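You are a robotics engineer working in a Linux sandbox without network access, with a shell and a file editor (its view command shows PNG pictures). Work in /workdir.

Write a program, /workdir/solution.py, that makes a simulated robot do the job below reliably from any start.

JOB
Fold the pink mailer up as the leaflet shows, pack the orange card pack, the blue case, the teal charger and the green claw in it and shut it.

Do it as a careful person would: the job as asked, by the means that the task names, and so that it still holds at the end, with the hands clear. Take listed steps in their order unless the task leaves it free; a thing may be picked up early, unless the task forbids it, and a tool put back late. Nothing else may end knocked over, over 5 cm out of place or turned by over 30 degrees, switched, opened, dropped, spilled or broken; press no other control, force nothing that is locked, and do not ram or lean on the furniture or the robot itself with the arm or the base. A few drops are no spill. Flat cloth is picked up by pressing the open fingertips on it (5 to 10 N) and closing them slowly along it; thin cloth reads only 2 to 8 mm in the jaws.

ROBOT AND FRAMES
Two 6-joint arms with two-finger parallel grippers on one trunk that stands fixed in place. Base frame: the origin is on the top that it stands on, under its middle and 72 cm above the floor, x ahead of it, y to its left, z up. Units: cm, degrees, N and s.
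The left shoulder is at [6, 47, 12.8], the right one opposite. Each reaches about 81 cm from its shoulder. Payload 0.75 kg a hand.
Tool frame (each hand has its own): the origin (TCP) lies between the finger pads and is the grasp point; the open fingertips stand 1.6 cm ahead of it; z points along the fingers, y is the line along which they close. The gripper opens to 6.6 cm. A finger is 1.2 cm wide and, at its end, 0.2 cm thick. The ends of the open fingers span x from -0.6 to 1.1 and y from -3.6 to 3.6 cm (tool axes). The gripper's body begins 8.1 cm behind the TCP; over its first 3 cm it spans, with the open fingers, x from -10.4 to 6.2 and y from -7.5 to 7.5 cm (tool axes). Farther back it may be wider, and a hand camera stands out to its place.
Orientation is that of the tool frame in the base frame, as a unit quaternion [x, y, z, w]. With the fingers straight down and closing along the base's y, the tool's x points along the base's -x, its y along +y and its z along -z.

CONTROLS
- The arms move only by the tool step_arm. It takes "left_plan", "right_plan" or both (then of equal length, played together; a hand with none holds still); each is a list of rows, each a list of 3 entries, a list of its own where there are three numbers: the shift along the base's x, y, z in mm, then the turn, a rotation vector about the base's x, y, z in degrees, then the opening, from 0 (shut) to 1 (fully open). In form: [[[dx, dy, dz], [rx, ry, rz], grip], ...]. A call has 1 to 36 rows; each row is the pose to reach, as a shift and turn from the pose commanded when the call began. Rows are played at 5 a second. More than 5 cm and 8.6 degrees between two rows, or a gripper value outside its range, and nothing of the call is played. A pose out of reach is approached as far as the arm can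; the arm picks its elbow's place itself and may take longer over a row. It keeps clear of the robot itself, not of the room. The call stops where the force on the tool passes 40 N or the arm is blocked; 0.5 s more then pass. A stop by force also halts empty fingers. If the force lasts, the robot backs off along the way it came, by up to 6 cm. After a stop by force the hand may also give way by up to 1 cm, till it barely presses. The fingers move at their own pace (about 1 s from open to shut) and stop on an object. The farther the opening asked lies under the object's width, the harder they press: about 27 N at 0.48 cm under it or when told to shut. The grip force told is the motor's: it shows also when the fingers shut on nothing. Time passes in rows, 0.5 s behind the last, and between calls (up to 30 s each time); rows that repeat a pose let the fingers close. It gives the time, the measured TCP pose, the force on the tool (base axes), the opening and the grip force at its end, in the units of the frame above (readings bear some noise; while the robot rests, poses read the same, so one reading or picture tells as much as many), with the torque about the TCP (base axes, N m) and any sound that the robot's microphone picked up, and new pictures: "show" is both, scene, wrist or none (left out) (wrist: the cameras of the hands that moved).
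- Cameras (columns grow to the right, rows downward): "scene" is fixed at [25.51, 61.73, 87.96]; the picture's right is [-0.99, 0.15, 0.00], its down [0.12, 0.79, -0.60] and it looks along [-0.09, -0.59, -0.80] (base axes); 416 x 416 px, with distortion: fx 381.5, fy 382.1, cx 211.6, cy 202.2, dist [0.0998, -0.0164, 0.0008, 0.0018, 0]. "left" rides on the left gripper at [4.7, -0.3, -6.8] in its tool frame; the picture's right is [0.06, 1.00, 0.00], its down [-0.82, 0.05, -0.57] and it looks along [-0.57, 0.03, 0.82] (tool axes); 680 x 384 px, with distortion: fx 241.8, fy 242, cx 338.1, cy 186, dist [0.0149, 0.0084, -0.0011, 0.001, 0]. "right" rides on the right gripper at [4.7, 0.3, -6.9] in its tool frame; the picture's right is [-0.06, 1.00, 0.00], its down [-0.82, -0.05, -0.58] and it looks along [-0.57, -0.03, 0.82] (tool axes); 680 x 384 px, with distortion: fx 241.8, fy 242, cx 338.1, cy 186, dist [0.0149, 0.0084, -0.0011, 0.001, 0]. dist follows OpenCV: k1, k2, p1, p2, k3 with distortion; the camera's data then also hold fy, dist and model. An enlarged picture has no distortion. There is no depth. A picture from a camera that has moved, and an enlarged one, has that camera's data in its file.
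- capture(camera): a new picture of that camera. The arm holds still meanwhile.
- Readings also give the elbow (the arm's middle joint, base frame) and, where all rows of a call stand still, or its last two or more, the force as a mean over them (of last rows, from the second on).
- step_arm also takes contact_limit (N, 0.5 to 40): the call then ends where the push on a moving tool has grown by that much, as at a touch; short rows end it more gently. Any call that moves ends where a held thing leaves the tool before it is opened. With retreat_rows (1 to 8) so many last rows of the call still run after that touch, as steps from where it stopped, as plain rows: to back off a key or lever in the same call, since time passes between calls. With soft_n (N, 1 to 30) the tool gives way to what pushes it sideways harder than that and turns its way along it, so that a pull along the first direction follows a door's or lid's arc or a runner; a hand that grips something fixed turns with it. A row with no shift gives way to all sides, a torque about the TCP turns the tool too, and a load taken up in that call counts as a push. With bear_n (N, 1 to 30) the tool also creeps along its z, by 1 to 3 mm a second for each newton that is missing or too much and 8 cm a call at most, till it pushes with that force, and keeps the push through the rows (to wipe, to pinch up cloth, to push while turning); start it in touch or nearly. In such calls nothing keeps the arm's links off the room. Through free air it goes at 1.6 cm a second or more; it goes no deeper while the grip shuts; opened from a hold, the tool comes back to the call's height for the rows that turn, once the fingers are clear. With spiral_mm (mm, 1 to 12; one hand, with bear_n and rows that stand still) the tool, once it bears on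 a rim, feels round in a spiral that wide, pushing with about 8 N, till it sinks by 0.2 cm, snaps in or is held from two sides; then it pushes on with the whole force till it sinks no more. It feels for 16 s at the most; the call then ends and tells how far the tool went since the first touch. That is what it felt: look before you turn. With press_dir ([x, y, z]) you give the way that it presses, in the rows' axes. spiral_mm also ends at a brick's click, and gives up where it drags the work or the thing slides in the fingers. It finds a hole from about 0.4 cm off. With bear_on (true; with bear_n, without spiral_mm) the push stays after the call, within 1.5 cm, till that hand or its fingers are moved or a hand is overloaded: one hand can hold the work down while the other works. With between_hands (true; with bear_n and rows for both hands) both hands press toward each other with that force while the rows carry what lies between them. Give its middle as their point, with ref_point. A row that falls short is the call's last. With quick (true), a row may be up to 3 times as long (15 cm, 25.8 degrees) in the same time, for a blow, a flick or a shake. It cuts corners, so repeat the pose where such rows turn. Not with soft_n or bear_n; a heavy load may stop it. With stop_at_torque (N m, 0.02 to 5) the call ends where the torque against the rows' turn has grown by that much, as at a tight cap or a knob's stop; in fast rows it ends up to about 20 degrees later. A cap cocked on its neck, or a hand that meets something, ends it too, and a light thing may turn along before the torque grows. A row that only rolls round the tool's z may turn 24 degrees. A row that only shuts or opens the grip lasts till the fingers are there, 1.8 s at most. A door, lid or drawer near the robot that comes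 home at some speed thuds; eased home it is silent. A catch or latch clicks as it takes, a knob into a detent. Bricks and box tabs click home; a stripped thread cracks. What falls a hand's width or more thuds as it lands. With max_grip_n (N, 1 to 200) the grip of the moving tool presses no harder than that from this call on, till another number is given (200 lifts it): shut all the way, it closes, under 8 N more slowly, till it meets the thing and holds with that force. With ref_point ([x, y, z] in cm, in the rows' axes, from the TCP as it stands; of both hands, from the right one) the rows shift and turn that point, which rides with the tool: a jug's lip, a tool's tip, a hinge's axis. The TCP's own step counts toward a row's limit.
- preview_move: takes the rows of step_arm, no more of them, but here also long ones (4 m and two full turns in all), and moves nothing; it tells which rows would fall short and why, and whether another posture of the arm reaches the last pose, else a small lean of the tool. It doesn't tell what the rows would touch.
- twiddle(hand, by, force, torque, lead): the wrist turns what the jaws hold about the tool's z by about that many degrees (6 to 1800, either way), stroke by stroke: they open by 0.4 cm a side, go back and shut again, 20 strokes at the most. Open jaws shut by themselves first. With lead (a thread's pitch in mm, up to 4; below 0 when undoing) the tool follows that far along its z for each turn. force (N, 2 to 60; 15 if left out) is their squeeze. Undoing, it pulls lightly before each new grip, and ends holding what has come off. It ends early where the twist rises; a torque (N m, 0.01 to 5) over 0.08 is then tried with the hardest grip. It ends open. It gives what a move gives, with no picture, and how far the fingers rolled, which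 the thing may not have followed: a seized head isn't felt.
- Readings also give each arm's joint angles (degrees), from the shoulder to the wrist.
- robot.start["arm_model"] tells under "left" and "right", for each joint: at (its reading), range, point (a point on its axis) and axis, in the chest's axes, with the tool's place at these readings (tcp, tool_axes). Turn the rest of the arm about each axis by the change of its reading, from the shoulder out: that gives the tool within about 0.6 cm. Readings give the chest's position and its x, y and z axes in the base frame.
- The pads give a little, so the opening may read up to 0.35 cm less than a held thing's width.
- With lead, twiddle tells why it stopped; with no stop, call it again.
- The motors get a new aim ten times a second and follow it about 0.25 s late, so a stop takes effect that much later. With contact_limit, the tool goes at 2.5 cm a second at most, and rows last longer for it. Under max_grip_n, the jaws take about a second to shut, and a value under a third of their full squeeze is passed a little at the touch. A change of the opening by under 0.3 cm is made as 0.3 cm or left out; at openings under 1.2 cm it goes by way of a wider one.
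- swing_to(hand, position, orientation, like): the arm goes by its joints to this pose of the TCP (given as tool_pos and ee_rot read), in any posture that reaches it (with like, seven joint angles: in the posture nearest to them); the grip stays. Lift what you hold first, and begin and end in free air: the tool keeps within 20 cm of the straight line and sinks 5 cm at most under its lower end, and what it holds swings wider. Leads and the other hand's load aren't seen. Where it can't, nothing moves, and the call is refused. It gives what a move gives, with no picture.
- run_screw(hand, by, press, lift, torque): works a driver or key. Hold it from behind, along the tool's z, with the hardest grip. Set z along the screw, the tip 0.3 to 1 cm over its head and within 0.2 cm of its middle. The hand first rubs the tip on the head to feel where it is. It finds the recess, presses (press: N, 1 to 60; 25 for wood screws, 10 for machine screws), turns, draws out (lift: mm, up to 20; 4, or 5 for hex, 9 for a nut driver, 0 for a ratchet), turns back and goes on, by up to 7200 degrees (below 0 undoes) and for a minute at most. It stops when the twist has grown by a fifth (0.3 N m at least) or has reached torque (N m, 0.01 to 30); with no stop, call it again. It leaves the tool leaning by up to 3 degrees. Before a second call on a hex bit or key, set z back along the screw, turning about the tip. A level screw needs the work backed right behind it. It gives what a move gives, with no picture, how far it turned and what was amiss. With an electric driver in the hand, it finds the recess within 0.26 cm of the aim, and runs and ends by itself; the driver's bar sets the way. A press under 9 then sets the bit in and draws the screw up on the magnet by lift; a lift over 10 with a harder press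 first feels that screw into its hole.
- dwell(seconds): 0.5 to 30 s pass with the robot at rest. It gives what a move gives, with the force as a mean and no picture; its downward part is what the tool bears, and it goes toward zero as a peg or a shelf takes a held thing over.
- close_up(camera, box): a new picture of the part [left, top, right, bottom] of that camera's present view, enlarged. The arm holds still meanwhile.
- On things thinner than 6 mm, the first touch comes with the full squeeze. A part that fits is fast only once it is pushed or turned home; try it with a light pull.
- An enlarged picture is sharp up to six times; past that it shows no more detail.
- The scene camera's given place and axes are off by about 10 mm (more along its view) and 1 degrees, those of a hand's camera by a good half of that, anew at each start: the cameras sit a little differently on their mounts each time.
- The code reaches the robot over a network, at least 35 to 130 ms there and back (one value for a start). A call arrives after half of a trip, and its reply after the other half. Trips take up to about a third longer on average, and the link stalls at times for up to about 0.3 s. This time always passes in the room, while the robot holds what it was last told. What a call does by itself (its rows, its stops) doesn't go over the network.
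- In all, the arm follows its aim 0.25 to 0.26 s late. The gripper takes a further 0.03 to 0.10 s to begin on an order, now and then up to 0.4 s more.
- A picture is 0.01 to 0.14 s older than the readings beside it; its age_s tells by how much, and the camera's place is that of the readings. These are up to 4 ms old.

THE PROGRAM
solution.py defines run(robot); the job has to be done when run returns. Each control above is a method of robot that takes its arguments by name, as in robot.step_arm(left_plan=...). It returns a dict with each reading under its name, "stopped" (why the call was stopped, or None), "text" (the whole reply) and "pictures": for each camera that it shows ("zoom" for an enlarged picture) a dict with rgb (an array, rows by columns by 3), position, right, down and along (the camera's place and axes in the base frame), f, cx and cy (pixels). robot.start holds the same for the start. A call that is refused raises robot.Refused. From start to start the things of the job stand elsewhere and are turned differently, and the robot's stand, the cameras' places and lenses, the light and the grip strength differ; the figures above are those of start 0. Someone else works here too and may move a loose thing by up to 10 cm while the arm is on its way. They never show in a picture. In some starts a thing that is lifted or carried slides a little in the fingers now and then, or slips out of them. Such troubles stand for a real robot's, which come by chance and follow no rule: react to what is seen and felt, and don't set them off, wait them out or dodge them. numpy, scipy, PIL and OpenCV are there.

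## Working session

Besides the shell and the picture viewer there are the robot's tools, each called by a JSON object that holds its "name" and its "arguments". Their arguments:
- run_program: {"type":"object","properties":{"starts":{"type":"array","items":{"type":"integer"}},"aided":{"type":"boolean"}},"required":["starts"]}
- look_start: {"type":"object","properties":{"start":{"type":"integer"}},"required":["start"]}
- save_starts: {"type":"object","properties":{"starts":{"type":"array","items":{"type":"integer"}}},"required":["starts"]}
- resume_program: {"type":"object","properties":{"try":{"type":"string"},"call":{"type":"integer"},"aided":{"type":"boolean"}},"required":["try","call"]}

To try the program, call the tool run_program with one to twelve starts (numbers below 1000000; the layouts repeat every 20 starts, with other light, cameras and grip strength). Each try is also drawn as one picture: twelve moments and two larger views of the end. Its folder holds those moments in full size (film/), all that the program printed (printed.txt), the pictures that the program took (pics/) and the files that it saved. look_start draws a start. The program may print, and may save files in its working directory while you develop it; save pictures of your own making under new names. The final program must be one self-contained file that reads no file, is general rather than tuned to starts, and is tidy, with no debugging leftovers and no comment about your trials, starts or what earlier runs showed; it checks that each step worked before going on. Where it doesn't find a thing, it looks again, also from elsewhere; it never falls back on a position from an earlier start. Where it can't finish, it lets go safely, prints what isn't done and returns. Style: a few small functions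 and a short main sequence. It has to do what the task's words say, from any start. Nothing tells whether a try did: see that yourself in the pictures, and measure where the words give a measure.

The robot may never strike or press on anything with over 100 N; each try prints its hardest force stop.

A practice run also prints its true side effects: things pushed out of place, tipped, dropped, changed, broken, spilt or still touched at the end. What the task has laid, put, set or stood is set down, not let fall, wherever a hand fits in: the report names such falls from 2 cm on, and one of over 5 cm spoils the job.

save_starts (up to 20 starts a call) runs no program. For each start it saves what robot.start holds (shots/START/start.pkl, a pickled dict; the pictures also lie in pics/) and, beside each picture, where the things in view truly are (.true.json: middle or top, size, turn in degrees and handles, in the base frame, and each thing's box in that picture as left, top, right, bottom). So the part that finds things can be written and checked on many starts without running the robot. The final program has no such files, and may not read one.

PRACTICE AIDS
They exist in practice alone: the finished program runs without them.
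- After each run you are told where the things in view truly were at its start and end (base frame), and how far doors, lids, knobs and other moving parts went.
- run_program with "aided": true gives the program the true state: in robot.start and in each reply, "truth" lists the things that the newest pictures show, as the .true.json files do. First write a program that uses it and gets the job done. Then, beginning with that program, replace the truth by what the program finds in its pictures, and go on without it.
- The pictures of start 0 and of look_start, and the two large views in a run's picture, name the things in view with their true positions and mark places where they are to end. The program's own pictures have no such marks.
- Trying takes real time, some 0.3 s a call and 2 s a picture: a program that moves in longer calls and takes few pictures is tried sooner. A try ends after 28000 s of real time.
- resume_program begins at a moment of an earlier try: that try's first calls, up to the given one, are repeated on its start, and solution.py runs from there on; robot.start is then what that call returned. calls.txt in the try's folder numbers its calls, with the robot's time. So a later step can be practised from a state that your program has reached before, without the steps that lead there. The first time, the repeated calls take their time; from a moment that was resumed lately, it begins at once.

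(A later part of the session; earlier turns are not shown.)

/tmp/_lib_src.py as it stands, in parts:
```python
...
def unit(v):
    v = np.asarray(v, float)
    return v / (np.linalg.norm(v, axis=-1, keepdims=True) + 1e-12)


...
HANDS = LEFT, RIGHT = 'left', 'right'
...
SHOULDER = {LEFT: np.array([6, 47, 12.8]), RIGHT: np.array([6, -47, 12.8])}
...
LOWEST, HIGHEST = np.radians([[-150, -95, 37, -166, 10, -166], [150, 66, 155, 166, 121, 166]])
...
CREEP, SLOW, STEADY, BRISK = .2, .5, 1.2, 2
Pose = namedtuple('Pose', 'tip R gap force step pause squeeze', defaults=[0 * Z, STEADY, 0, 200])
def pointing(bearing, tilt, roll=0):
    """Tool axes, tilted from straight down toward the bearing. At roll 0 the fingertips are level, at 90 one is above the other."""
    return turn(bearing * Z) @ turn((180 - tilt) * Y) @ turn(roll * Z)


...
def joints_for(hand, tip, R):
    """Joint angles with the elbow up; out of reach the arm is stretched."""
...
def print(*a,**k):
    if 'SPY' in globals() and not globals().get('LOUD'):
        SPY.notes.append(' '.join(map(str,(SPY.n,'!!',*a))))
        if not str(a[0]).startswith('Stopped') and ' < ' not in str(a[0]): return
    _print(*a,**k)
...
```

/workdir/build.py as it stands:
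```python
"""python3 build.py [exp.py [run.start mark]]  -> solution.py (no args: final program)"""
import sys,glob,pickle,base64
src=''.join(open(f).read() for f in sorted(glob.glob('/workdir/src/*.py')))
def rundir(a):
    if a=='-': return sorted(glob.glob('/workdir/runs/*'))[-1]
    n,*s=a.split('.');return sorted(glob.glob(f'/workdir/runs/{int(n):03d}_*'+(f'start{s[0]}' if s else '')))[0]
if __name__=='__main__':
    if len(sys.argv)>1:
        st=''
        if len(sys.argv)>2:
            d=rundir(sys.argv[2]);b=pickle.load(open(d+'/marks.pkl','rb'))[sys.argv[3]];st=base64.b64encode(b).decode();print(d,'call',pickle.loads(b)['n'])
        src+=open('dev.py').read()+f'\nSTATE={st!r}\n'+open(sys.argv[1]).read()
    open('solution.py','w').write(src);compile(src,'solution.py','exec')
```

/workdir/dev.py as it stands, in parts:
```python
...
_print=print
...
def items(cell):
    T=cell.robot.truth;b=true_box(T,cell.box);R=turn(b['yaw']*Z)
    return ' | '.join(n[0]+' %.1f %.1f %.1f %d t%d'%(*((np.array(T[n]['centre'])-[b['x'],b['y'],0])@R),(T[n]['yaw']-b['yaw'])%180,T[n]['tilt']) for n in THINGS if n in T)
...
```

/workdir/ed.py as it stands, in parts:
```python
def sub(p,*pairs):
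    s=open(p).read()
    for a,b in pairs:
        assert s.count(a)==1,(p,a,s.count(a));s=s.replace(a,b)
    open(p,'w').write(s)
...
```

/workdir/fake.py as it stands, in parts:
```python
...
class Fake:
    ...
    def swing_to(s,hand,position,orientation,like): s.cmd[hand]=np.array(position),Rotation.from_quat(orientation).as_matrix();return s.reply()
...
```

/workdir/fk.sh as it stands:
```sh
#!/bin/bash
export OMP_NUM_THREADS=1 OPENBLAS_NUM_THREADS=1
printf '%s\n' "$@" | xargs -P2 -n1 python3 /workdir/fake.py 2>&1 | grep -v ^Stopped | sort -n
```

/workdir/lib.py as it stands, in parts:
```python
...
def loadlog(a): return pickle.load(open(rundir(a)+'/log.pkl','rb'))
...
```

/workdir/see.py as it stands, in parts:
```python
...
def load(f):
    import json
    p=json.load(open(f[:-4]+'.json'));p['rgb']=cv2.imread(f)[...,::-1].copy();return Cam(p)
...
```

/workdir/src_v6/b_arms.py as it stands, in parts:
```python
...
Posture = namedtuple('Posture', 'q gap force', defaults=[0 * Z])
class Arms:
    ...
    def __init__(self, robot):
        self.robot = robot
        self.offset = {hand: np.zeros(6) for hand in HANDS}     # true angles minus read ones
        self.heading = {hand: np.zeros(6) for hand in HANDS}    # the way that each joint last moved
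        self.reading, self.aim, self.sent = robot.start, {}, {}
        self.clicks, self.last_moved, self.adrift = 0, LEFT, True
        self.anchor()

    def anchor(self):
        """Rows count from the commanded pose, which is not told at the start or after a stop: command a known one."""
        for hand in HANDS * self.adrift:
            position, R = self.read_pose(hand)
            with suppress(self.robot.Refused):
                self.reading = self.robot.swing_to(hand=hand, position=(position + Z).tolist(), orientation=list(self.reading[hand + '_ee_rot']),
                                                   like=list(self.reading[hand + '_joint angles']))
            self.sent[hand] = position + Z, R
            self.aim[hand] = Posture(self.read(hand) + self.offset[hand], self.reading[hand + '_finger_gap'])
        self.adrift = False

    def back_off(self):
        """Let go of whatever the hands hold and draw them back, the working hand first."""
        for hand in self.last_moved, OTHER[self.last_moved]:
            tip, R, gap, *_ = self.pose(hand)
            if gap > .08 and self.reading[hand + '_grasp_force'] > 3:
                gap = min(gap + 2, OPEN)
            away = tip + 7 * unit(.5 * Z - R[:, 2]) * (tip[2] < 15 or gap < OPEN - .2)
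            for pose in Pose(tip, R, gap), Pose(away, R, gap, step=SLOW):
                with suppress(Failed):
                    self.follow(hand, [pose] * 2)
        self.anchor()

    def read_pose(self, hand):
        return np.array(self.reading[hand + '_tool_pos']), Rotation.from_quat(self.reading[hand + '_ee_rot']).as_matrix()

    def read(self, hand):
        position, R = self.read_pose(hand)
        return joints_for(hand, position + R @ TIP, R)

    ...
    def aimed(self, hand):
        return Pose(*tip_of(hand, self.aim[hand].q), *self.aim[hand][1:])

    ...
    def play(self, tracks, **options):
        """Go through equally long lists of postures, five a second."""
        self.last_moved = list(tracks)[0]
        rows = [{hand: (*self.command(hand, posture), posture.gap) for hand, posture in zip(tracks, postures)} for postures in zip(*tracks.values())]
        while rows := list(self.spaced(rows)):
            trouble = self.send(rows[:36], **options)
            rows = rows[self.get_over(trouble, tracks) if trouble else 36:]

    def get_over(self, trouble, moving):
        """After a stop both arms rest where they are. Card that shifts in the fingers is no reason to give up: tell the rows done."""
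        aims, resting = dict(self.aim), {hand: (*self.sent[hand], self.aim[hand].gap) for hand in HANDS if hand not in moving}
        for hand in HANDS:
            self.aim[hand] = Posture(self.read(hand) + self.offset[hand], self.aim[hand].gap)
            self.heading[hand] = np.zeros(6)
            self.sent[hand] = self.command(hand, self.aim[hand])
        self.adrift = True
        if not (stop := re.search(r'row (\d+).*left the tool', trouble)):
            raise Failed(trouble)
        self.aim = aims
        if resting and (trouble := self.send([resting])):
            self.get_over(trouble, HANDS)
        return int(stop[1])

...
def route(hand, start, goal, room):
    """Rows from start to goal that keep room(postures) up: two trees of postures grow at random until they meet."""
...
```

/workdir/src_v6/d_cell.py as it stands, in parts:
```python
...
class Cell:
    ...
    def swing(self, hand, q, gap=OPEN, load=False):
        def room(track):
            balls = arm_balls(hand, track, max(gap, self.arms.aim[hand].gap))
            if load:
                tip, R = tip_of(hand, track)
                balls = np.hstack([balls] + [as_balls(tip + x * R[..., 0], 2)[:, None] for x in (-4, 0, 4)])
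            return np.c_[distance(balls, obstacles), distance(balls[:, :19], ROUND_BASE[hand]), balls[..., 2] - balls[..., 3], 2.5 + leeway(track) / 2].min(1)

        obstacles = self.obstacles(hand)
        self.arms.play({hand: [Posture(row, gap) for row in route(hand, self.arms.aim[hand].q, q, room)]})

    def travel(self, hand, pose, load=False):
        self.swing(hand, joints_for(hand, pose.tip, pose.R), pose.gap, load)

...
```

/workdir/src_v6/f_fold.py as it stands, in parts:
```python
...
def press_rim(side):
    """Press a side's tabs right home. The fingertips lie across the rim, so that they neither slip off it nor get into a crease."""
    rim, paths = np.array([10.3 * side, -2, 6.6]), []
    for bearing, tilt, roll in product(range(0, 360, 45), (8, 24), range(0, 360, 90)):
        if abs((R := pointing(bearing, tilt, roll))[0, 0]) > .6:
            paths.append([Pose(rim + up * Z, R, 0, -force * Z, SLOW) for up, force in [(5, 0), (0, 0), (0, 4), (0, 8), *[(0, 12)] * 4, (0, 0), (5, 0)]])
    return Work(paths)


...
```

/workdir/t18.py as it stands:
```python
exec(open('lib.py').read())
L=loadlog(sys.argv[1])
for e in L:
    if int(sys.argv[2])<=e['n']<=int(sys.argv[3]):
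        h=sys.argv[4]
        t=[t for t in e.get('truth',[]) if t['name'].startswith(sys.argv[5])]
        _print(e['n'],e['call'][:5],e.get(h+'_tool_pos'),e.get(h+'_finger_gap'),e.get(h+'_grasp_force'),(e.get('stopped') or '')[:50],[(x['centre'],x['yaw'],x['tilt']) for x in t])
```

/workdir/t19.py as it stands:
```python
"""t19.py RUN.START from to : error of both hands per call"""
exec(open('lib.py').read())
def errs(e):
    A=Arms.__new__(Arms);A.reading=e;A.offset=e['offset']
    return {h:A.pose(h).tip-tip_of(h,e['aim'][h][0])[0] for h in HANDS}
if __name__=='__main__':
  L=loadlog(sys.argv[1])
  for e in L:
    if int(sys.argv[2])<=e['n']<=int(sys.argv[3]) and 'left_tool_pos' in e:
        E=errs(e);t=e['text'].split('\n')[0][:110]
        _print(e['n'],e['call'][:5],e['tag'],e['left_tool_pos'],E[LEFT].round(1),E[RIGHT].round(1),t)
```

```bash
cd /workdir && cat > p1.py <<'E'
from ed import *
sub('src/b_arms.py',
("""        self.reading, self.aim, self.sent = robot.start, {}, {}
        self.clicks, self.last_moved, self.adrift = 0, LEFT, True
""","""        self.reading, self.aim = robot.start, {}
        self.sent = {hand: self.read_pose(hand) for hand in HANDS}
        self.clicks, self.last_moved, self.adrift = 0, LEFT, set(HANDS)
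"""),
("""        for hand in HANDS * self.adrift:
            position, R = self.read_pose(hand)
            with suppress(self.robot.Refused):
                self.reading = self.robot.swing_to(hand=hand, position=(position + Z).tolist(), orientation=list(self.reading[hand + '_ee_rot']),
                                                   like=list(self.reading[hand + '_joint angles']))
            self.sent[hand] = position + Z, R
            self.aim[hand] = Posture(self.read(hand) + self.offset[hand], self.reading[hand + '_finger_gap'])
        self.adrift = False
""","""        for hand in sorted(self.adrift):
            position, R = self.read_pose(hand)
            with suppress(self.robot.Refused):
                self.reading = self.robot.swing_to(hand=hand, position=(position + Z).tolist(), orientation=list(self.reading[hand + '_ee_rot']),
                                                   like=list(self.reading[hand + '_joint angles']))
                self.sent[hand] = position + Z, R
                self.adrift.remove(hand)
            self.aim[hand] = Posture(self.read(hand) + self.offset[hand], self.reading[hand + '_finger_gap'])
"""),
("""            for pose in Pose(tip, R, gap), Pose(away, R, gap, step=SLOW):
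""","""            for _ in range(10):
                away -= .5 * unit((away - SHOULDER[hand]) * [1, 1, 0]) * (joints_for(hand, away, R)[2] < LOWEST[2])
            for pose in Pose(tip, R, gap), Pose(away, R, gap, step=SLOW):
"""),
("        self.adrift = True\n","        self.adrift = set(HANDS)\n"))
sub('src/d_cell.py',
("""        self.arms.play({hand: [Posture(row, gap) for row in route(hand, self.arms.aim[hand].q, q, room)]})
""","""        self.arms.play({hand: [Posture(row, gap) for row in route(hand, self.arms.aim[hand].q, q, room)]})
        if np.linalg.norm(self.arms.pose(hand).tip - self.arms.aimed(hand).tip) > 1.3:
            self.arms.adrift.add(hand)
"""))
sub('src/f_fold.py',
('''    """Press a side's tabs right home. The fingertips lie across the rim, so that they neither slip off it nor get into a crease."""''',
'''    """Press a side's tabs right home. The fingertips lie across the rim, so that they neither slip off it nor get into a crease,
    and they meet its inner edge first."""'''),
("        if abs((R := pointing(bearing, tilt, roll))[0, 0]) > .6:","        if abs((R := pointing(bearing, tilt, roll))[0, 0]) > .6 and -.01 < side * R[2, 0] / R[0, 0] < .22:"))
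E
python3 p1.py; grep -n adrift dev.py dbg.py fake.py simrun.py; cat > an18.py <<'E'
"""errors after swings"""
from t19 import *
E=[]
for r in sys.argv[1:]:
    L=loadlog(r)
    for a,e,f in zip(L,L[1:],L[2:]):
        if e['call']=='step_arm' and e['tag']=='' and not e['stopped'] and e['n']>60 and 'aim' in f and all((np.array(f['aim'][h][0])==e['aim'][h][0]).all() for h in HANDS) <= (f['call']!='step_arm'):
            for h,v in errs(e).items():
                if 'aim' in a and (a['aim'][h][0]!=e['aim'][h][0]).any(): E.append((np.linalg.norm(v).round(2),r,e['n'],h,v.round(1)))
E.sort(key=lambda x:-x[0]);_print(len(E),np.percentile([x[0] for x in E],[50,90,99]))
for x in E[:8]: _print(x)
E
python3 an18.py 48.100 48.101 48.103 48.105 48.106 48.107 48.110 48.111 48.112 48.113 48.117
```

```text
dev.py:42:        cell.arms=Arms.__new__(Arms); vars(cell.arms).update(clicks=0,last_moved=LEFT,adrift=False); vars(cell).update(unsure=[],locked=[],packed=[])Traceback (most recent call last):
  File "/workdir/an18.py", line 10, in <module>
    E.sort(key=lambda x:-x[0]);_print(len(E),np.percentile([x[0] for x in E],[50,90,99]))
                               ^^^^^^
NameError: name '_print' is not defined. Did you mean: 'print'?
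```

```bash
cd /workdir && cat > an19.py <<'E'
"""things that moved while not held; slips"""
import sys,pickle,glob,numpy as np
for d in sorted(glob.glob('runs/04[3468]_*')):
    L=pickle.load(open(d+'/log.pkl','rb'));T={};o=[];R=L[0]
    for e in L:
        R0=R
        if 'left_tool_pos' in e: R=e
        for t in e.get('truth',[]):
            n=t['name']
            if n in('orange card pack','blue case','teal charger','green claw','small work board','pink mailer'):
                if n in T:
                    s=np.array(t['centre'])-T[n][0]['centre']
                    held=max(R[h+'_grasp_force'] for h in('left','right'))>3 or max(R0[h+'_grasp_force'] for h in('left','right'))>3
                    if np.linalg.norm(s)>2.6 and not held and e['n']-T[n][1]<2: o.append(f"{e['n']}{e['tag']}:{n[:4]}{s.round(0)}")
                T[n]=t,e['n']
        if 'left the tool' in str(e.get('stopped')) and not e['tag'].startswith('laso'): o.append(f"{e['n']}{e['tag']}:LEFT")
    print(d[5:],len(L),*o)
E
python3 an19.py
```

```text
043_start40 485 403:pink[-2.  4. -0.]
043_start41 849 554bcl l:blue[-6.  3.  0.]
043_start42 849
043_start43 788
043_start44 49
043_start46 975
043_start47 450
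043_start49 59
043_start51 405
043_start52 679 495tce l:teal[0. 3. 0.]
043_start53 793
043_start59 811
044_start60 748
044_start61 595 376:pink[-2. -1.  2.] 401:pink[-1. -1.  2.] 503:pink[ 1. -1.  3.]
044_start62 570
044_start63 495
044_start64 412
044_start65 409
044_start68 760 463bcl l:blue[ 1. -3.  0.] 472:LEFT 581gcr l:LEFT
044_start69 680
044_start71 796
044_start74 408
044_start76 379
044_start78 576 564:pink[ 1. -1.  3.]
046_start81 419
046_start82 699
046_start83 650 487tce l:teal[-2.  2.  0.]
046_start84 751
046_start85 675 494laso l:pink[1. 2. 2.]
046_start86 477
046_start87 40
046_start89 704
046_start94 729 468tce r:teal[-0. -0.  7.] 469tce r:teal[ 0.  0. -7.]
046_start96 836
046_start98 710
046_start99 859
048_start100 715 692li l:LEFT
048_start101 769
048_start103 727
048_start105 740
048_start106 830
048_start107 717 556gcr r:gree[-4.  6.  0.]
048_start109 787
048_start110 672
048_start111 744 721li r:LEFT
048_start112 679
048_start113 731
048_start117 716
```

```bash
cd /workdir && sed -i 's/^from t19 import \*/exec(open("t19.py").read().split("if __name__")[0])/' an18.py && sed -i 's/adrift=False)/adrift=set())/; s/vars(cell.arms).update(st\[.arms.\])$/vars(cell.arms).update(st["arms"]); cell.arms.adrift=set(HANDS) if cell.arms.adrift is True else cell.arms.adrift or set()/' dev.py && grep -n adrift dev.py | cut -c1-220; python3 an18.py 48.100 48.101 48.103 48.105 48.106 48.107 48.110 48.111 48.112 48.113 48.117;  python3 t18.py 44.68 455 480 left blue; python3 no.py 44.68 455 620
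```

```text
42:        cell.arms=Arms.__new__(Arms); vars(cell.arms).update(clicks=0,last_moved=LEFT,adrift=set()); vars(cell).update(unsure=[],locked=[],packed=[])
43:        cell.white=dict.fromkeys([*HANDS,'scene'],1); vars(cell).update(st['cell'],setbacks=[]); cell.box.setdefault('tipped',0); vars(cell.arms).update(st["arms"]); cell.arms.adrift=set(HANDS) if cell.arms.adrift is 
2068 [0.22 0.39 0.6 ]
(np.float64(1.05), '48.101', 64, 'left', array([-0.4,  0.2,  1. ]))
(np.float64(0.95), '48.101', 193, 'left', array([ 0.2, -0. ,  0.9]))
(np.float64(0.83), '48.105', 733, 'left', array([-0.1,  0. ,  0.8]))
(np.float64(0.82), '48.101', 595, 'left', array([0.3, 0.1, 0.8]))
(np.float64(0.78), '48.101', 762, 'left', array([0. , 0.1, 0.8]))
(np.float64(0.77), '48.113', 172, 'left', array([0.7, 0.1, 0.3]))
(np.float64(0.75), '48.106', 645, 'left', array([-0.1, -0.1,  0.7]))
(np.float64(0.71), '48.106', 350, 'left', array([ 0. , -0.6,  0.4]))
455 captu None None None  [([16.1, 32.9, 1.6], 84.0, 0)]
456 captu None None None  [([16.1, 32.9, 1.6], 84.0, 0)]
457 step_ [25.57, 14.99, 25.68] 6.6 0.1  [([16.1, 32.9, 1.6], 84.0, 0)]
458 step_ [13.24, 38.19, 22.85] 6.6 0.0  [([16.1, 32.9, 1.6], 84.0, 0)]
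459 captu None None None  [([16.1, 32.9, 1.6], 84.0, 0)]
460 step_ [15.25, 29.43, 11.3] 6.6 0.0  [([16.1, 32.9, 1.6], 84.0, 0)]
461 captu None None None  [([16.1, 32.9, 1.6], 84.0, 0)]
462 step_ [15.26, 29.51, 11.25] 6.6 0.1  [([16.1, 32.9, 1.6], 84.0, 0)]
463 step_ [15.73, 31.57, 4.94] 6.01 0.0  [([16.7, 29.9, 1.6], 85.0, 0)]
464 captu None None None  [([16.7, 29.9, 1.6], 85.0, 0)]
465 step_ [15.25, 29.58, 11.52] 6.6 0.0  [([16.7, 29.9, 1.6], 85.0, 0)]
466 step_ [16.05, 26.49, 11.52] 6.6 0.1  [([16.7, 29.9, 1.6], 85.0, 0)]
467 captu None None None  [([16.7, 29.9, 1.6], 85.0, 0)]
468 step_ [15.9, 26.84, 11.33] 6.6 0.1  [([16.7, 29.9, 1.6], 85.0, 0)]
469 step_ [16.06, 28.6, 4.77] 6.01 0.0  [([16.7, 29.9, 1.6], 85.0, 0)]
470 captu None None None  [([16.7, 29.9, 1.6], 85.0, 0)]
471 step_ [16.64, 28.4, 9.71] 3.8 22.2  [([16.8, 29.0, 8.7], 85.0, 0)]
472 step_ [20.53, 20.0, 14.86] 2.44 0.1 stopped in row 7 (left hand): the held thing left  [([15.6, 25.1, 1.6], 92.0, 0)]
473 step_ [20.53, 20.0, 14.86] 2.44 0.1  [([15.6, 25.1, 1.6], 92.0, 0)]
474 step_ [19.76, 18.9, 21.55] 2.44 0.1  [([15.6, 25.1, 1.6], 92.0, 0)]
475 step_ [19.76, 18.89, 21.59] 2.44 0.0  [([15.6, 25.1, 1.6], 92.0, 0)]
476 step_ [19.75, 18.89, 21.61] 2.44 0.1  [([15.6, 25.1, 1.6], 92.0, 0)]
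477 swing [19.67, 19.05, 22.26] 2.44 0.0  [([15.6, 25.1, 1.6], 92.0, 0)]
478 swing [19.67, 19.04, 22.28] 2.44 0.0  [([15.6, 25.1, 1.6], 92.0, 0)]
479 step_ [25.62, 14.88, 25.57] 6.57 0.0  [([15.6, 25.1, 1.6], 92.0, 0)]
480 step_ [25.62, 14.91, 25.57] 6.57 0.1  [([15.6, 25.1, 1.6], 92.0, 0)]
44.68  L456 {o -4.3 0.2 1.3 90 t0}
456 BLUE CASE: P0.26l3, <472 stopped in row 7 (left hand): the held thing> L483 S(23,5,-106)l#9 L496 P0.15l2, L519 {o -4.3 0.3 1.3 91 t0|b 4.6 1.0 1.3 89 t0}
519 MAKING ROOM: P0.00l2, L533 {o -5.9 0.4 1.3 86 t0|b 6.5 1.2 1.3 95 t0}
533 TEAL CHARGER: P0.00l2, L558 {o -6.1 0.3 1.3 87 t0|b 6.5 1.2 1.3 95 t0|t -0.6 -0.2 1.4 0 t0}
558 MAKING ROOM: P0.00l2, L572 {o -6.1 0.3 1.3 87 t0|b 6.8 1.1 1.3 94 t0|t -1.8 -0.0 1.4 176 t0}
572 GREEN CLAW: P0.00l1, <581 stopped in row 30 (left hand): the held thin> L592 P0.45l2, L617 {o -6.3 0.4 1.3 87 t0|b 6.8 1.1 1.3 94 t0|t -2.0 0.0 1.4 177 t0|g 1.7 0.2 2.1 90 t0}
617 WING+: S(22,-11,64)r#15
```

```bash
cd /workdir && time ./fk.sh 2 4 && python3 build.py e0.py
```

```text
2 (19 -8 117) fr:[21 -10 147]~-2.1l0.1 fr:[21 -8 147]l0.2 be-:r0.1 be-:r0.0 be+:[23 -4 187]r0.1 be+:[19 -10 267]r0.3 ba:r0.1 fe-:l0.3 fe+:[25 -18 97][25 -17 97]l0.0 laso: o-:r0.3[27 -11 97]r0.1 pashr:r0.0 laso: o+:l0.3[15 -9 57]l0.2 pashr:l0.0 ocpr:[21 3 107]l0.0 bcl:[19 -1 107]l0.0 mra:l0.0 tce:l0.0 mra:l0.0 gcr:l0.0 w+:[21 -9 57]l0.4 w-:[17 -1 237][20 -4 242]l0.7 tu:[14 -18 312][22 -19 357]r0.9 li:r0.4 | 525 calls 1448 s, cpu 135
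4 (17 -26 48) fr:[17 -22 78]r0.2 fr:r0.5 be+:[17 -22 68]l0.0 be+:l0.0 be-:[23 -8 128]r0.1 be-:r0.0 ba:[11 -14 238][11 -15 238]r1.2 fe-:[9 -13 228]l0.0 fe+:[25 -15 478][23 -15 473][23 -15 473]l0.0 laso: o+:[27 -13 483]l0.7[23 -15 473]l1.5 pashr:r0.0 laso: o-:r0.1[21 -11 473]r0.3 pashr:r0.0 ocpr:[17 1 473]l0.0 bcl:l0.0 mra:l0.0 tce:l0.0{r 36 10 tilt32}l0.0 mra:l0.0 gcr:l0.0{r 38 8 tilt32}l0.0 w+:[21 -11 423]l0.3 w-:[13 -5 593][16 -8 598]l1.4 tu:[32 -18 768][31 -19 763][32 -18 768]r0.2 li:r0.0 | 579 calls 1735 s, cpu 166
real	2m46.124s
user	4m59.055s
sys	0m0.965s
```

```bash
cd /workdir && cat src/c_see.py
```

```text
# ---------------------------------------------------------------- seeing

class View:
    """A picture and its camera. A hand's camera also has the arm's read angles and its place in the tool frame."""

    def __init__(self, picture, camera, arms, white=1):
        self.rgb, self.camera = np.float32(picture['rgb']), camera
        self.focal = np.array([picture['f'], picture.get('fy', picture['f'])])
        self.centre = np.array([picture['cx'], picture['cy']])
        self.dist = np.array(picture.get('dist', np.zeros(5)), float)
        axes = Rotation.from_matrix(np.transpose([picture['right'], picture['down'], picture['along']])).as_matrix()
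        self.told = self.place = np.array(picture['position'], float), axes
        if camera in HANDS:
            position, R = arms.read_pose(camera)
            self.q, self.gap = arms.read(camera), arms.reading[camera + '_finger_gap']
            self.told = (self.place[0] - position) @ R, R.T @ axes
        smooth = cv2.GaussianBlur(self.rgb, (0, 0), 1)
        red, green, blue = cv2.split(smooth)
        self.hsv = cv2.split(cv2.cvtColor(np.float32(smooth / white), cv2.COLOR_RGB2HSV))
        self.pink = red - green + np.minimum(blue - green, 0)
        self.slope = np.dstack(np.gradient(self.pink)[::-1])
        self.is_pink = cv2.blur(self.pink, (3, 3)) > .16 * cv2.blur(red, (3, 3)) + 2
        self.is_bare = np.float32((self.pink < .06 * red) & (green > .6 * np.percentile(green, 80)))        # light, so no arm hides it
        self.contrast = np.median(self.pink[self.is_pink]) if self.is_pink.any() else 40

    def true_place(self, mount, offset=None):
        """The camera's place, given the error of its mount (shift and turn) and its arm's joint offsets."""
        position, axes = self.told[0] + mount[:3], turn(mount[3:]) @ self.told[1]
        if self.camera not in HANDS:
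            return position, axes
        points, _, R = chain(self.camera, self.q + offset)
        return points[5] + R @ position, R @ axes

    def pixels(self, points, place=None):
        position, axes = place or self.place
        local = (points - position) @ axes
        x, y = np.moveaxis(local[..., :2] / np.maximum(local[..., 2:], 1e-3), -1, 0)
        k1, k2, p1, p2, k3 = self.dist
        r = np.minimum(x * x + y * y, 4)
        scale = 1 + r * (k1 + r * (k2 + r * k3)) + 2 * np.clip(p1 * y + p2 * x, -.1, .1)
        return np.stack([x * scale + p2 * r, y * scale + p1 * r], -1) * self.focal + self.centre

    def scale(self, point):
        """Pixels per cm at a point."""
        return self.focal[0] / max((point - self.place[0]) @ self.place[1][:, 2], .4 * np.linalg.norm(point - self.place[0]))

    def shows(self, pixels):
        return ((pixels > 2) & (pixels < np.array(self.pink.shape[::-1]) - 3)).all(-1)


def sample(image, pixels):
    return cv2.remap(np.float32(image), np.float32(np.clip(pixels, -9, 9999)), None, cv2.INTER_LINEAR)


def table_grid(low, high, step, height=0.):
    x, y = np.meshgrid(np.arange(low[0], high[0], step), np.arange(low[1], high[1], step))
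    return np.dstack([x, y, 0 * x + height])


def best_match(score, grid, shape, size, yaws, allowed=None):
    """Place (x, y, yaw) and worth of the best match on a map of the table; shape weighs points in its own frame."""
    step = grid[0, 1, 0] - grid[0, 0, 0]
    half = int(size / step)
    patch = table_grid([-half] * 2, [half + 1] * 2, 1) * step
    padded, found = np.float32(np.pad(score, half)), []
    for yaw in yaws:
        weights = np.float32(shape(patch @ turn(yaw * Z)))
        _, worth, _, (column, row) = cv2.minMaxLoc(cv2.matchTemplate(padded, weights, cv2.TM_CCORR), allowed)
        found.append((worth / weights[weights > 0].sum(), *grid[row, column, :2], yaw))
    return max(found)[1:], max(found)[0]


def spot_blank(views):
    """The rough place of the flat blank, or None."""
    grid = table_grid((-25, -70), (70, 70), 1.)
    pink = np.max([sample(view.is_pink, view.pixels(grid)) for view in views], 0)
    place, worth = best_match(pink, grid, lambda points: np.where(panel_at(points) >= 0, 1, -.5), 34, range(0, 360, 3))
    return flat_box(*place) if worth > .35 else None


def hidden(frame, points, eye):
    """Which points have a panel between them and the eye."""
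    R, shift = frame
    start = np.einsum('pji,pnj->pni', R, points - shift[:, None])
    way = unit(np.einsum('pji,pj->pi', R, eye - shift)[:, None] - start)
    reach = (CARD / 2 - start[..., 2]) / (way[..., 2] + 1e-9)
    hit = panel_at(start + way * reach[..., None]) == np.arange(len(R))[:, None]
    return (hit & (reach > .1) & (reach < np.linalg.norm(points - eye, axis=1))).any(0)


def edges_in(view, frame, place, which=slice(None)):
    """The edges that the view should show: points of the blank, their panels, pixels and outward normals.
    A crease shows where the panel beyond it is turned out of sight."""
    edge, outward, panels, beyond = EDGE[which], EDGE_NORMAL[which], EDGE_PANEL[which], EDGE_BEYOND[which]
    facing = (unit(place[0] - placed(frame, edge, panels)) * frame[0][panels, :, 2]).sum(1)
    flat = edge + CARD / 2 * (np.sign(facing)[:, None] * Z + (beyond >= 0)[:, None] * .6 * outward)
    points = placed(frame, flat, panels)
    pixels = view.pixels(points, place)
    ahead = view.pixels(placed(frame, flat + .05 * np.cross(Z, outward), panels), place) - pixels
    normals = unit(ahead[:, ::-1] * [-1, 1]) * np.sign(facing)[:, None]
    turned = ((view.pixels(placed(frame, edge + 3 * outward, beyond), place) - pixels) * normals).sum(1) < 0
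    seen = view.shows(pixels) & (abs(facing) > .1) & ((beyond < 0) | turned)
    seen[seen] = ~hidden(frame, points[seen], place[0])
    return flat[seen], panels[seen], pixels[seen], normals[seen]


def edge_strength(view, pixels, normals, shifts):
    """How steeply the pink falls off along each normal, at these shifts; about 1 at a clean edge."""
    slope = sample(view.slope, pixels[:, None] + normals[:, None] * shifts[:, None]) / (.27 * view.contrast)
    return -(slope * normals[:, None]).sum(-1) - abs((slope * (normals[:, ::-1] * [-1, 1])[:, None]).sum(-1))


def match_edges(view, frame, place, reach):
    """Like edges_in, but only edges that the picture shows within reach (pixels), at the pixels where it does."""
    flat, panels, pixels, normals = edges_in(view, frame, place)
    if len(flat):
        shifts = np.arange(-reach, reach + .1, .5)
        strength = edge_strength(view, pixels, normals, shifts)
        rows, best = np.arange(len(flat)), (strength * (1 - .3 * (shifts / reach) ** 2))[:, 1:-1].argmax(1) + 1
        before, peak, after = (strength[rows, best + i] for i in (-1, 0, 1))
        shift = shifts[best] + .5 * np.clip((after - before) / np.maximum(2 * (2 * peak - before - after), 1e-6), -1, 1)
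        return tuple(a[peak > .3] for a in (flat, panels, pixels + normals * shift[:, None], normals))
    return flat, panels, pixels, normals


def misfit(view, frame, place, matches):
    flat, panels, pixels, normals = matches
    return ((view.pixels(placed(frame, flat, panels), place) - pixels) * normals).sum(1)


def solve(errors, x, prior, scale):
    """Least squares that shrugs off errors far beyond scale and keeps x near 0 by prior; also the Hessian."""
    base = errors(x)
    J = np.transpose([(errors(x + 1e-3 * step) - base) / 1e-3 for step in np.eye(len(x))])
    new = x
    for _ in range(6):
        weighted = J.T / (1 + ((base + J @ (new - x)) / scale) ** 2)
        hessian = weighted @ J + np.diag((scale / prior) ** 2)
        new = np.linalg.solve(hessian, weighted @ (J @ x - base))
    return new, hessian


def locate_camera(view, box):
    """The camera's place as the blank shows it (in the blank's frame) and the weights of that fix, or None."""
    def place(x):
        return view.place[0] + x[:3], turn(x[3:]) @ view.place[1]

    frame, x = frames(box), np.zeros(6)
    for reach in 44, 36, 28, 20, 14, 10, 7, 5, 4, 3, 3:
        matches = match_edges(view, frame, place(x), reach)
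        x, hessian = solve(lambda x: misfit(view, frame, place(x), matches), x, np.repeat([.8, 3], 3), reach / 6)
    good = (abs(misfit(view, frame, place(x), matches)) < .7).sum()
    if good < max(60, .3 * len(edges_in(view, frame, place(x))[0])):
        return None
    (position, axes), R, shift = place(x), frame[0][0], frame[1][0]
    spread = np.linalg.inv(hessian) + np.diag(np.repeat([.03, .06], 3) ** 2)
    return (position - shift) @ R, R.T @ axes, np.linalg.cholesky(np.linalg.inv(spread)).T


def calibration_from(fixes, box):
    """The blank's place, the joints' offsets and the mounts' errors that explain the cameras' places best."""
    def unpack(x):
        return (flat_box(*(x[:3] + [box['x'], box['y'], box['yaw']])), dict(zip(HANDS, np.radians([x[3:9], x[9:15]]))),
                dict(zip((*HANDS, 'scene'), x[15:].reshape(3, 6))))

    def errors(x):
        blank, offsets, mounts = unpack(x)
        R, found = turn(blank['yaw'] * Z), []
        for view, (position, axes, weights) in fixes:
            place = view.true_place(mounts[view.camera], offsets.get(view.camera))
            found.append(weights @ np.r_[R @ position + [blank['x'], blank['y'], 0] - place[0], turn_of(R @ axes @ place[1].T)])
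        return np.concatenate(found)

    prior = np.r_[9, 9, 9, [2, 1, 1, 4, 3, 4] * 2, [.6, .6, .6, .6, .6, .4] * 2, 1.5, 1.5, 1.5, 1, 1, 1]
    x = np.zeros(len(prior))
    for scale in 30, 10, 4, 2, 2:
        x, _ = solve(errors, x, prior * scale, scale)
    return unpack(x)


def carried_by(*names):
    """For each panel, whether it turns with one of these creases."""
    def carried(name):
        return name in names or name is not None and carried(PANELS[name].parent)

    return np.array([carried(name) for name in PANELS])


def support(views, box, panels):
    """How well the views bear out these panels of the mailer: edges that show count for it, card that is missing against it."""
    frame, total = frames(box), 0
    faces = placed(frame, FACE, FACE_PANEL)[panels[FACE_PANEL]]
    for view in views:
        total -= 2 * sample(view.is_bare, view.pixels(faces)[None]).sum()
        _, _, pixels, normals = edges_in(view, frame, view.place, panels[EDGE_PANEL])
        if len(pixels):
            strength = edge_strength(view, pixels, normals, np.linspace(-.25, .25, 7) * view.scale(faces[0]))
            total += (np.clip(2 * strength.max(1), 0, 1) - .3).sum()
    return total


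def refine(views, box, names, reaches):
    """Fit the mailer's place and these creases to edges within shrinking reaches. Each camera may be turned a little."""
    def unpack(x):
        state = {**box, **{key: box[key] + change for key, change in zip(keys, x)}}
        return state, [(view.place[0], view.place[1] @ turn([*tilt, 0])) for view, tilt in zip(views, x[len(keys):].reshape(-1, 2))]

    def errors(x):
        state, places = unpack(x)
        frame = frames(state)
        return np.concatenate([misfit(view, frame, place, found) / scale for view, place, found, scale in zip(views, places, matches, scales)])

    keys, scales = ['x', 'y', 'yaw', *names], [view.scale([box['x'], box['y'], 3]) for view in views]
    prior = np.r_[3, 3, 9, [.7] * len(names), [.02] * 2 * len(views)]
    x = np.zeros(len(prior))
    for reach in reaches:
        state, places = unpack(x)
        matches = [match_edges(view, frames(state), place, max(2.5, reach * scale)) for view, place, scale in zip(views, places, scales)]
        x, _ = solve(errors, x, prior, reach / 5)
    return unpack(x)[0]


def rough_place(views, box):
    """The nearby place at which the mailer covers the most pink."""
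    places = np.array(list(product(np.arange(-10.5, 11, 1.5), np.arange(-10.5, 11, 1.5), range(-36, 37, 6)))) + [box['x'], box['y'], box['yaw']]
    own = placed(frames(dict(box, x=0, y=0, yaw=0)), FACE, FACE_PANEL)[::3]
    points = own @ turn(places[:, 2:] * Z).swapaxes(1, 2) + places[:, None] * [1, 1, 0]
    cover = sum(sample(1. * view.is_pink - view.is_bare, view.pixels(points)).sum(1) for view in views)
    return {**box, **dict(zip(('x', 'y', 'yaw'), places[cover.argmax()]))}


def scan(views, box, name, margin):
    """Try a crease (or all three of a side) at all angles; it keeps the expected one unless another is better by the margin."""
    panels, whole = carried_by(name), carried_by('floor')
    radius = ((EDGE - PANELS[name].crease) @ PANELS[name].outward)[panels[EDGE_PANEL]].max()
    states = [{**box, name: angle} for angle in np.arange(-100 if frame_of(box, PANELS[name].parent)[0][2, 2] < .5 else -20, 125, 25 / radius)]
    if name.startswith('outer'):
        states = [{**box, name: angle, 'top' + name[-1]: bend, 'inner' + name[-1]: bend} for angle in range(0, 91, 5) for bend in range(0, 91, 3)]
    states = sorted(states, key=lambda state: support(views, state, panels))[-12:]
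    best = max(states, key=lambda state: support(views, state, whole))
    gain = support(views, best, whole) - support(views, box, whole)
    return best if gain > margin and support(views, best, panels) > margin - 15 else box


def see_mailer(views, box, moved, loose):
    """The mailer's state, given the expected one, the creases that have been worked and those that can move at all."""
    guesses, back = [box], min(box['back'], HALF_UP)
    if back > 15 and 'outer+' in loose and 'outer-' in loose:      # nothing holds the back wall up, and the lid's weight can tip the mailer
        guesses += [guess for tipped in (0, back) if (guess := {**box, 'back': back, 'tipped': tipped}) != box]
    states = [refine(views, start, [], (2.5, 1.8, 1.2, .8, .5)) for guess in guesses for start in (guess, rough_place(views, guess))]
    box = max(states, key=lambda state: support(views, state, carried_by('floor')))
    for name in moved:
        box = scan(views, box, name, 8)
    for name in loose:
        flat_side = name.startswith('outer') and box[name] < 10
        if not (name in moved or flat_side or name.startswith(('top', 'inner'))) and support(views, box, carried_by(name)) < -10:
            box = scan(views, box, name, 30)
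    return refine(views, box, loose + ['tipped'] * bool(box['tipped']), (1.2, .8, .6, .4, .4))
```

```bash
cd /workdir && rm -rf src_v7 && cp -r src src_v7 && (nohup ./fk.sh 0 1 3 5 6 7 8 9 10 11 12 13 14 15 16 17 18 19 > fk2.txt 2>&1 &)
```

```text
(no output)
```

{"name": "run_program", "arguments": {"starts": [102,104,108,114,115,116,118,119,124,125,129,139], "aided": true}}

```text
start 102: the program ran to its end; ended at 1835 s after 741 calls; force stops 4, the hardest at 40 N; side effects: none; picture: runs/049_start102/film.png
truly, at the start (base frame, cm): pink mailer middle [18.8, -7.7, 0.2], turned 117.0 degrees; orange card pack middle [2.5, 27.5, 1.6], turned 94.0 degrees; pink mailer inside top [18.4, -7.9, 0.3], turned 117.0 degrees; blue case middle [11.1, 27.9, 1.6], turned 84.0 degrees; teal charger middle [25.9, 27.7, 1.7], turned 170.0 degrees; green claw middle [18.5, 27.0, 2.4], turned 98.0 degrees; pink mailer left inner wall middle [28.2, -26.4, 0.2], turned to 0.0 degrees (shut 90.0, open 0.0); small work board middle [14.0, 27.5, 0.3], turned 90.0 degrees; pink mailer left wall top middle [26.7, -23.3, 0.2], turned to 0.0 degrees (shut 90.0, open 0.0); pink mailer left outer wall middle [25.1, -20.2, 0.2], turned to 0.0 degrees (shut 90.0, open 0.0); pink mailer left front ear middle [33.5, -15.4, 0.2], turned to -0.0 degrees (shut 90.0, open 0.0); pink mailer left back ear middle [16.2, -24.1, 0.2], turned to 0.0 degrees (shut 90.0, open 0.0); pink mailer left lid wing middle [6.7, -27.4, 0.2], turned to 0.0 degrees (shut 90.0, open 0.0); pink mailer right front ear middle [21.3, 8.7, 0.2], turned to -0.0 degrees (shut 90.0, open 0.0)
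truly, at the end (base frame, cm): pink mailer middle [21.9, 4.3, 0.2], turned 147.0 degrees; small work board middle [14.0, 27.5, 0.3], turned 90.0 degrees; pink mailer front wall middle [25.6, 10.0, 3.3], turned to 89.2 degrees (shut 90.0, open 0.0); pink mailer right front ear middle [15.1, 13.1, 3.2], turned to 89.6 degrees (shut 90.0, open 0.0); pink mailer tuck flap middle [25.4, 9.7, 3.2], turned to 88.8 degrees (shut 90.0, open 0.0)
truly, parts that move: pink mailer left inner wall turns from 90 (shut) to 0 (open) degrees: 0 at the start, 0 to 109.3 on the way, 90.3 at the end; pink mailer left wall top turns from 90 (shut) to 0 (open) degrees: 0 at the start, -0.1 to 98.2 on the way, 89.1 at the end; pink mailer left outer wall turns from 90 (shut) to 0 (open) degrees: 0 at the start, 0 to 89.9 on the way, 89.6 at the end; pink mailer left front ear turns from 90 (shut) to 0 (open) degrees: -0 at the start, -27.9 to 147.8 on the way, 89.6 at the end; pink mailer left back ear turns from 90 (shut) to 0 (open) degrees: 0 at the start, 0 to 152.5 on the way, 89.6 at the end; pink mailer left lid wing turns from 90 (shut) to 0 (open) degrees: 0 at the start, 0 to 151.5 on the way, 89.6 at the end; pink mailer right front ear turns from 90 (shut) to 0 (open) degrees: -0 at the start, -27.9 to 156.9 on the way, 89.6 at the end; pink mailer front wall turns from 90 (shut) to 0 (open) degrees: 0 at the start, 0 to 146.8 on the way, 89.2 at the end

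start 104: the program ran to its end; ended at 2040 s after 758 calls; force stops 0; side effects: none; picture: runs/049_start104/film.png
truly, at the start (base frame, cm): pink mailer middle [17.2, -26.0, 0.2], turned 48.0 degrees; orange card pack middle [31.8, 14.1, 1.6], turned 49.0 degrees; pink mailer inside top [16.9, -25.8, 0.3], turned 48.0 degrees; blue case middle [38.2, 8.3, 1.6], turned 39.0 degrees; teal charger middle [48.5, -2.2, 1.7], turned 125.0 degrees; green claw middle [42.8, 2.5, 2.4], turned 53.0 degrees; small work board middle [40.0, 6.0, 0.3], turned 45.0 degrees; pink mailer right front ear middle [33.5, -22.5, 0.2], turned to -0.0 degrees (shut 90.0, open 0.0); pink mailer front wall middle [24.5, -32.6, 0.2], turned to 0.0 degrees (shut 90.0, open 0.0); pink mailer right inner wall middle [31.3, -10.5, 0.2], turned to 0.0 degrees (shut 90.0, open 0.0); pink mailer right wall top middle [29.0, -13.1, 0.2], turned to 0.0 degrees (shut 90.0, open 0.0); pink mailer right outer wall middle [26.6, -15.6, 0.2], turned to 0.0 degrees (shut 90.0, open 0.0); pink mailer right back ear middle [19.1, -9.5, 0.2], turned to 0.0 degrees (shut 90.0, open 0.0); pink mailer right lid wing middle [10.8, -3.9, 0.2], turned to 0.0 degrees (shut 90.0, open 0.0); pink mailer left front ear middle [15.4, -42.5, 0.2], turned to -0.0 degrees (shut 90.0, open 0.0); pink mailer back wall middle [10.0, -19.4, 0.2], turned to -0.0 degrees (shut 90.0, open 0.0)
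truly, at the end (base frame, cm): pink mailer middle [32.2, -19.1, 0.2], turned 50.0 degrees; pink mailer inside top [31.9, -18.8, 0.3], turned 50.0 degrees; pink mailer left wall top middle [25.5, -27.2, 6.5], turned to 87.5 degrees (shut 90.0, open 0.0); pink mailer left front ear middle [28.4, -29.5, 3.2], turned to 89.6 degrees (shut 90.0, open 0.0); pink mailer left lid wing middle [26.1, -26.6, 3.9], turned to 89.1 degrees (shut 90.0, open 0.0); pink mailer left outer wall middle [25.3, -27.4, 3.3], turned to 89.6 degrees (shut 90.0, open 0.0); pink mailer left inner wall middle [25.8, -26.9, 3.4], turned to 91.9 degrees (shut 90.0, open 0.0); pink mailer front wall middle [37.4, -23.3, 3.3], turned to 89.2 degrees (shut 90.0, open 0.0); pink mailer tuck flap middle [37.1, -23.1, 3.2], turned to 88.8 degrees (shut 90.0, open 0.0); pink mailer lid middle [32.2, -19.0, 6.2], turned to 90.8 degrees (shut 90.0, open 0.0); pink mailer back wall middle [27.1, -14.9, 3.3], turned to 91.2 degrees (shut 90.0, open 0.0); pink mailer right wall top middle [38.9, -11.0, 6.5], turned to 90.4 degrees (shut 90.0, open 0.0); pink mailer right lid wing middle [38.4, -11.7, 3.9], turned to 92.5 degrees (shut 90.0, open 0.0); pink mailer right inner wall middle [38.7, -11.2, 3.3], turned to 88.9 degrees (shut 90.0, open 0.0); pink mailer right outer wall middle [39.1, -10.7, 3.3], turned to 89.6 degrees (shut 90.0, open 0.0)
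truly, parts that move: pink mailer right front ear turns from 90 (shut) to 0 (open) degrees: -0 at the start, -24 to 155.6 on the way, 89.6 at the end; pink mailer front wall turns from 90 (shut) to 0 (open) degrees: 0 at the start, 0 to 145 on the way, 89.2 at the end; pink mailer right inner wall turns from 90 (shut) to 0 (open) degrees: 0 at the start, 0 to 111 on the way, 88.9 at the end; pink mailer right wall top turns from 90 (shut) to 0 (open) degrees: 0 at the start, -0.1 to 98.8 on the way, 90.4 at the end; pink mailer right outer wall turns from 90 (shut) to 0 (open) degrees: 0 at the start, -0.1 to 90.2 on the way, 89.6 at the end; pink mailer right back ear turns from 90 (shut) to 0 (open) degrees: 0 at the start, 0 to 152.1 on the way, 89.6 at the end; pink mailer right lid wing turns from 90 (shut) to 0 (open) degrees: 0 at the start, 0 to 156.8 on the way, 92.5 at the end; pink mailer left front ear turns from 90 (shut) to 0 (open) degrees: -0 at the start, -24 to 149.2 on the way, 89.6 at the end

start 108: the program ran to its end; ended at 1761 s after 693 calls; force stops 0; side effects: none; picture: runs/049_start108/film.png
truly, at the start (base frame, cm): pink mailer middle [22.7, -2.4, 0.2], turned 111.0 degrees; orange card pack middle [7.5, 32.5, 1.6], turned 94.0 degrees; pink mailer inside top [22.3, -2.6, 0.3], turned 111.0 degrees; blue case middle [16.1, 32.9, 1.6], turned 84.0 degrees; teal charger middle [30.9, 32.7, 1.7], turned 170.0 degrees; green claw middle [23.5, 32.0, 2.4], turned 98.0 degrees; pink mailer left inner wall middle [30.2, -21.9, 0.2], turned to 0.0 degrees (shut 90.0, open 0.0); small work board middle [19.0, 32.5, 0.3], turned 90.0 degrees; pink mailer left wall top middle [29.0, -18.7, 0.2], turned to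 0.0 degrees (shut 90.0, open 0.0); pink mailer right front ear middle [26.9, 13.6, 0.2], turned to -0.0 degrees (shut 90.0, open 0.0); pink mailer right inner wall middle [15.2, 17.1, 0.2], turned to 0.0 degrees (shut 90.0, open 0.0); pink mailer right wall top middle [16.4, 13.9, 0.2], turned to 0.0 degrees (shut 90.0, open 0.0); pink mailer left outer wall middle [27.8, -15.5, 0.2], turned to 0.0 degrees (shut 90.0, open 0.0); pink mailer right outer wall middle [17.7, 10.6, 0.2], turned to 0.0 degrees (shut 90.0, open 0.0); pink mailer left back ear middle [18.5, -18.5, 0.2], turned to 0.0 degrees (shut 90.0, open 0.0); pink mailer left front ear middle [36.6, -11.5, 0.2], turned to -0.0 degrees (shut 90.0, open 0.0)
truly, at the end (base frame, cm): pink mailer middle [29.1, -2.6, 0.2], turned 62.0 degrees; small work board middle [19.0, 32.5, 0.3], turned 90.0 degrees; pink mailer left front ear middle [27.4, -13.6, 3.2], turned to 89.6 degrees (shut 90.0, open 0.0); pink mailer left wall top middle [24.1, -11.8, 6.5], turned to 89.9 degrees (shut 90.0, open 0.0); pink mailer left outer wall middle [23.9, -12.1, 3.3], turned to 89.6 degrees (shut 90.0, open 0.0); pink mailer left lid wing middle [24.5, -11.2, 3.9], turned to 89.8 degrees (shut 90.0, open 0.0); pink mailer left inner wall middle [24.3, -11.5, 3.4], turned to 89.4 degrees (shut 90.0, open 0.0); pink mailer right wall top middle [34.1, 6.7, 6.4], turned to 91.1 degrees (shut 90.0, open 0.0); pink mailer right back ear middle [30.9, 8.4, 3.1], turned to 89.6 degrees (shut 90.0, open 0.0)
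truly, parts that move: pink mailer left inner wall turns from 90 (shut) to 0 (open) degrees: 0 at the start, 0 to 110 on the way, 89.4 at the end; pink mailer left wall top turns from 90 (shut) to 0 (open) degrees: 0 at the start, 0 to 98.2 on the way, 89.9 at the end; pink mailer right front ear turns from 90 (shut) to 0 (open) degrees: -0 at the start, -31.9 to 152.8 on the way, 89.6 at the end; pink mailer right inner wall turns from 90 (shut) to 0 (open) degrees: 0 at the start, 0 to 105.1 on the way, 88.3 at the end; pink mailer right wall top turns from 90 (shut) to 0 (open) degrees: 0 at the start, -0.1 to 99.2 on the way, 91.1 at the end; pink mailer left outer wall turns from 90 (shut) to 0 (open) degrees: 0 at the start, 0 to 90 on the way, 89.6 at the end; pink mailer right outer wall turns from 90 (shut) to 0 (open) degrees: 0 at the start, 0 to 90.2 on the way, 89.6 at the end; pink mailer left back ear turns from 90 (shut) to 0 (open) degrees: 0 at the start, 0 to 152.7 on the way, 89.6 at the end

start 114: the program ran to its end; ended at 2071 s after 811 calls; force stops 1, the hardest at 43 N; side effects: none; picture: runs/049_start114/film.png
truly, at the start (base frame, cm): pink mailer middle [13.9, -18.8, 0.2], turned 49.0 degrees; orange card pack middle [31.8, 14.1, 1.6], turned 49.0 degrees; pink mailer inside top [13.6, -18.5, 0.3], turned 49.0 degrees; blue case middle [38.2, 8.3, 1.6], turned 39.0 degrees; teal charger middle [48.5, -2.2, 1.7], turned 125.0 degrees; green claw middle [42.8, 2.5, 2.4], turned 53.0 degrees; small work board middle [40.0, 6.0, 0.3], turned 45.0 degrees; pink mailer right inner wall middle [27.6, -3.0, 0.2], turned to 0.0 degrees (shut 90.0, open 0.0); pink mailer right front ear middle [30.0, -15.0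, 0.2], turned to -0.0 degrees (shut 90.0, open 0.0); pink mailer right wall top middle [25.3, -5.6, 0.2], turned to 0.0 degrees (shut 90.0, open 0.0); pink mailer front wall middle [21.2, -25.2, 0.2], turned to 0.0 degrees (shut 90.0, open 0.0); pink mailer right outer wall middle [23.0, -8.2, 0.2], turned to 0.0 degrees (shut 90.0, open 0.0); pink mailer right back ear middle [15.4, -2.3, 0.2], turned to 0.0 degrees (shut 90.0, open 0.0); pink mailer right lid wing middle [6.9, 3.1, 0.2], turned to 0.0 degrees (shut 90.0, open 0.0); pink mailer left front ear middle [12.3, -35.3, 0.2], turned to -0.0 degrees (shut 90.0, open 0.0); pink mailer back wall middle [6.4, -12.4, 0.2], turned to -0.0 degrees (shut 90.0, open 0.0)
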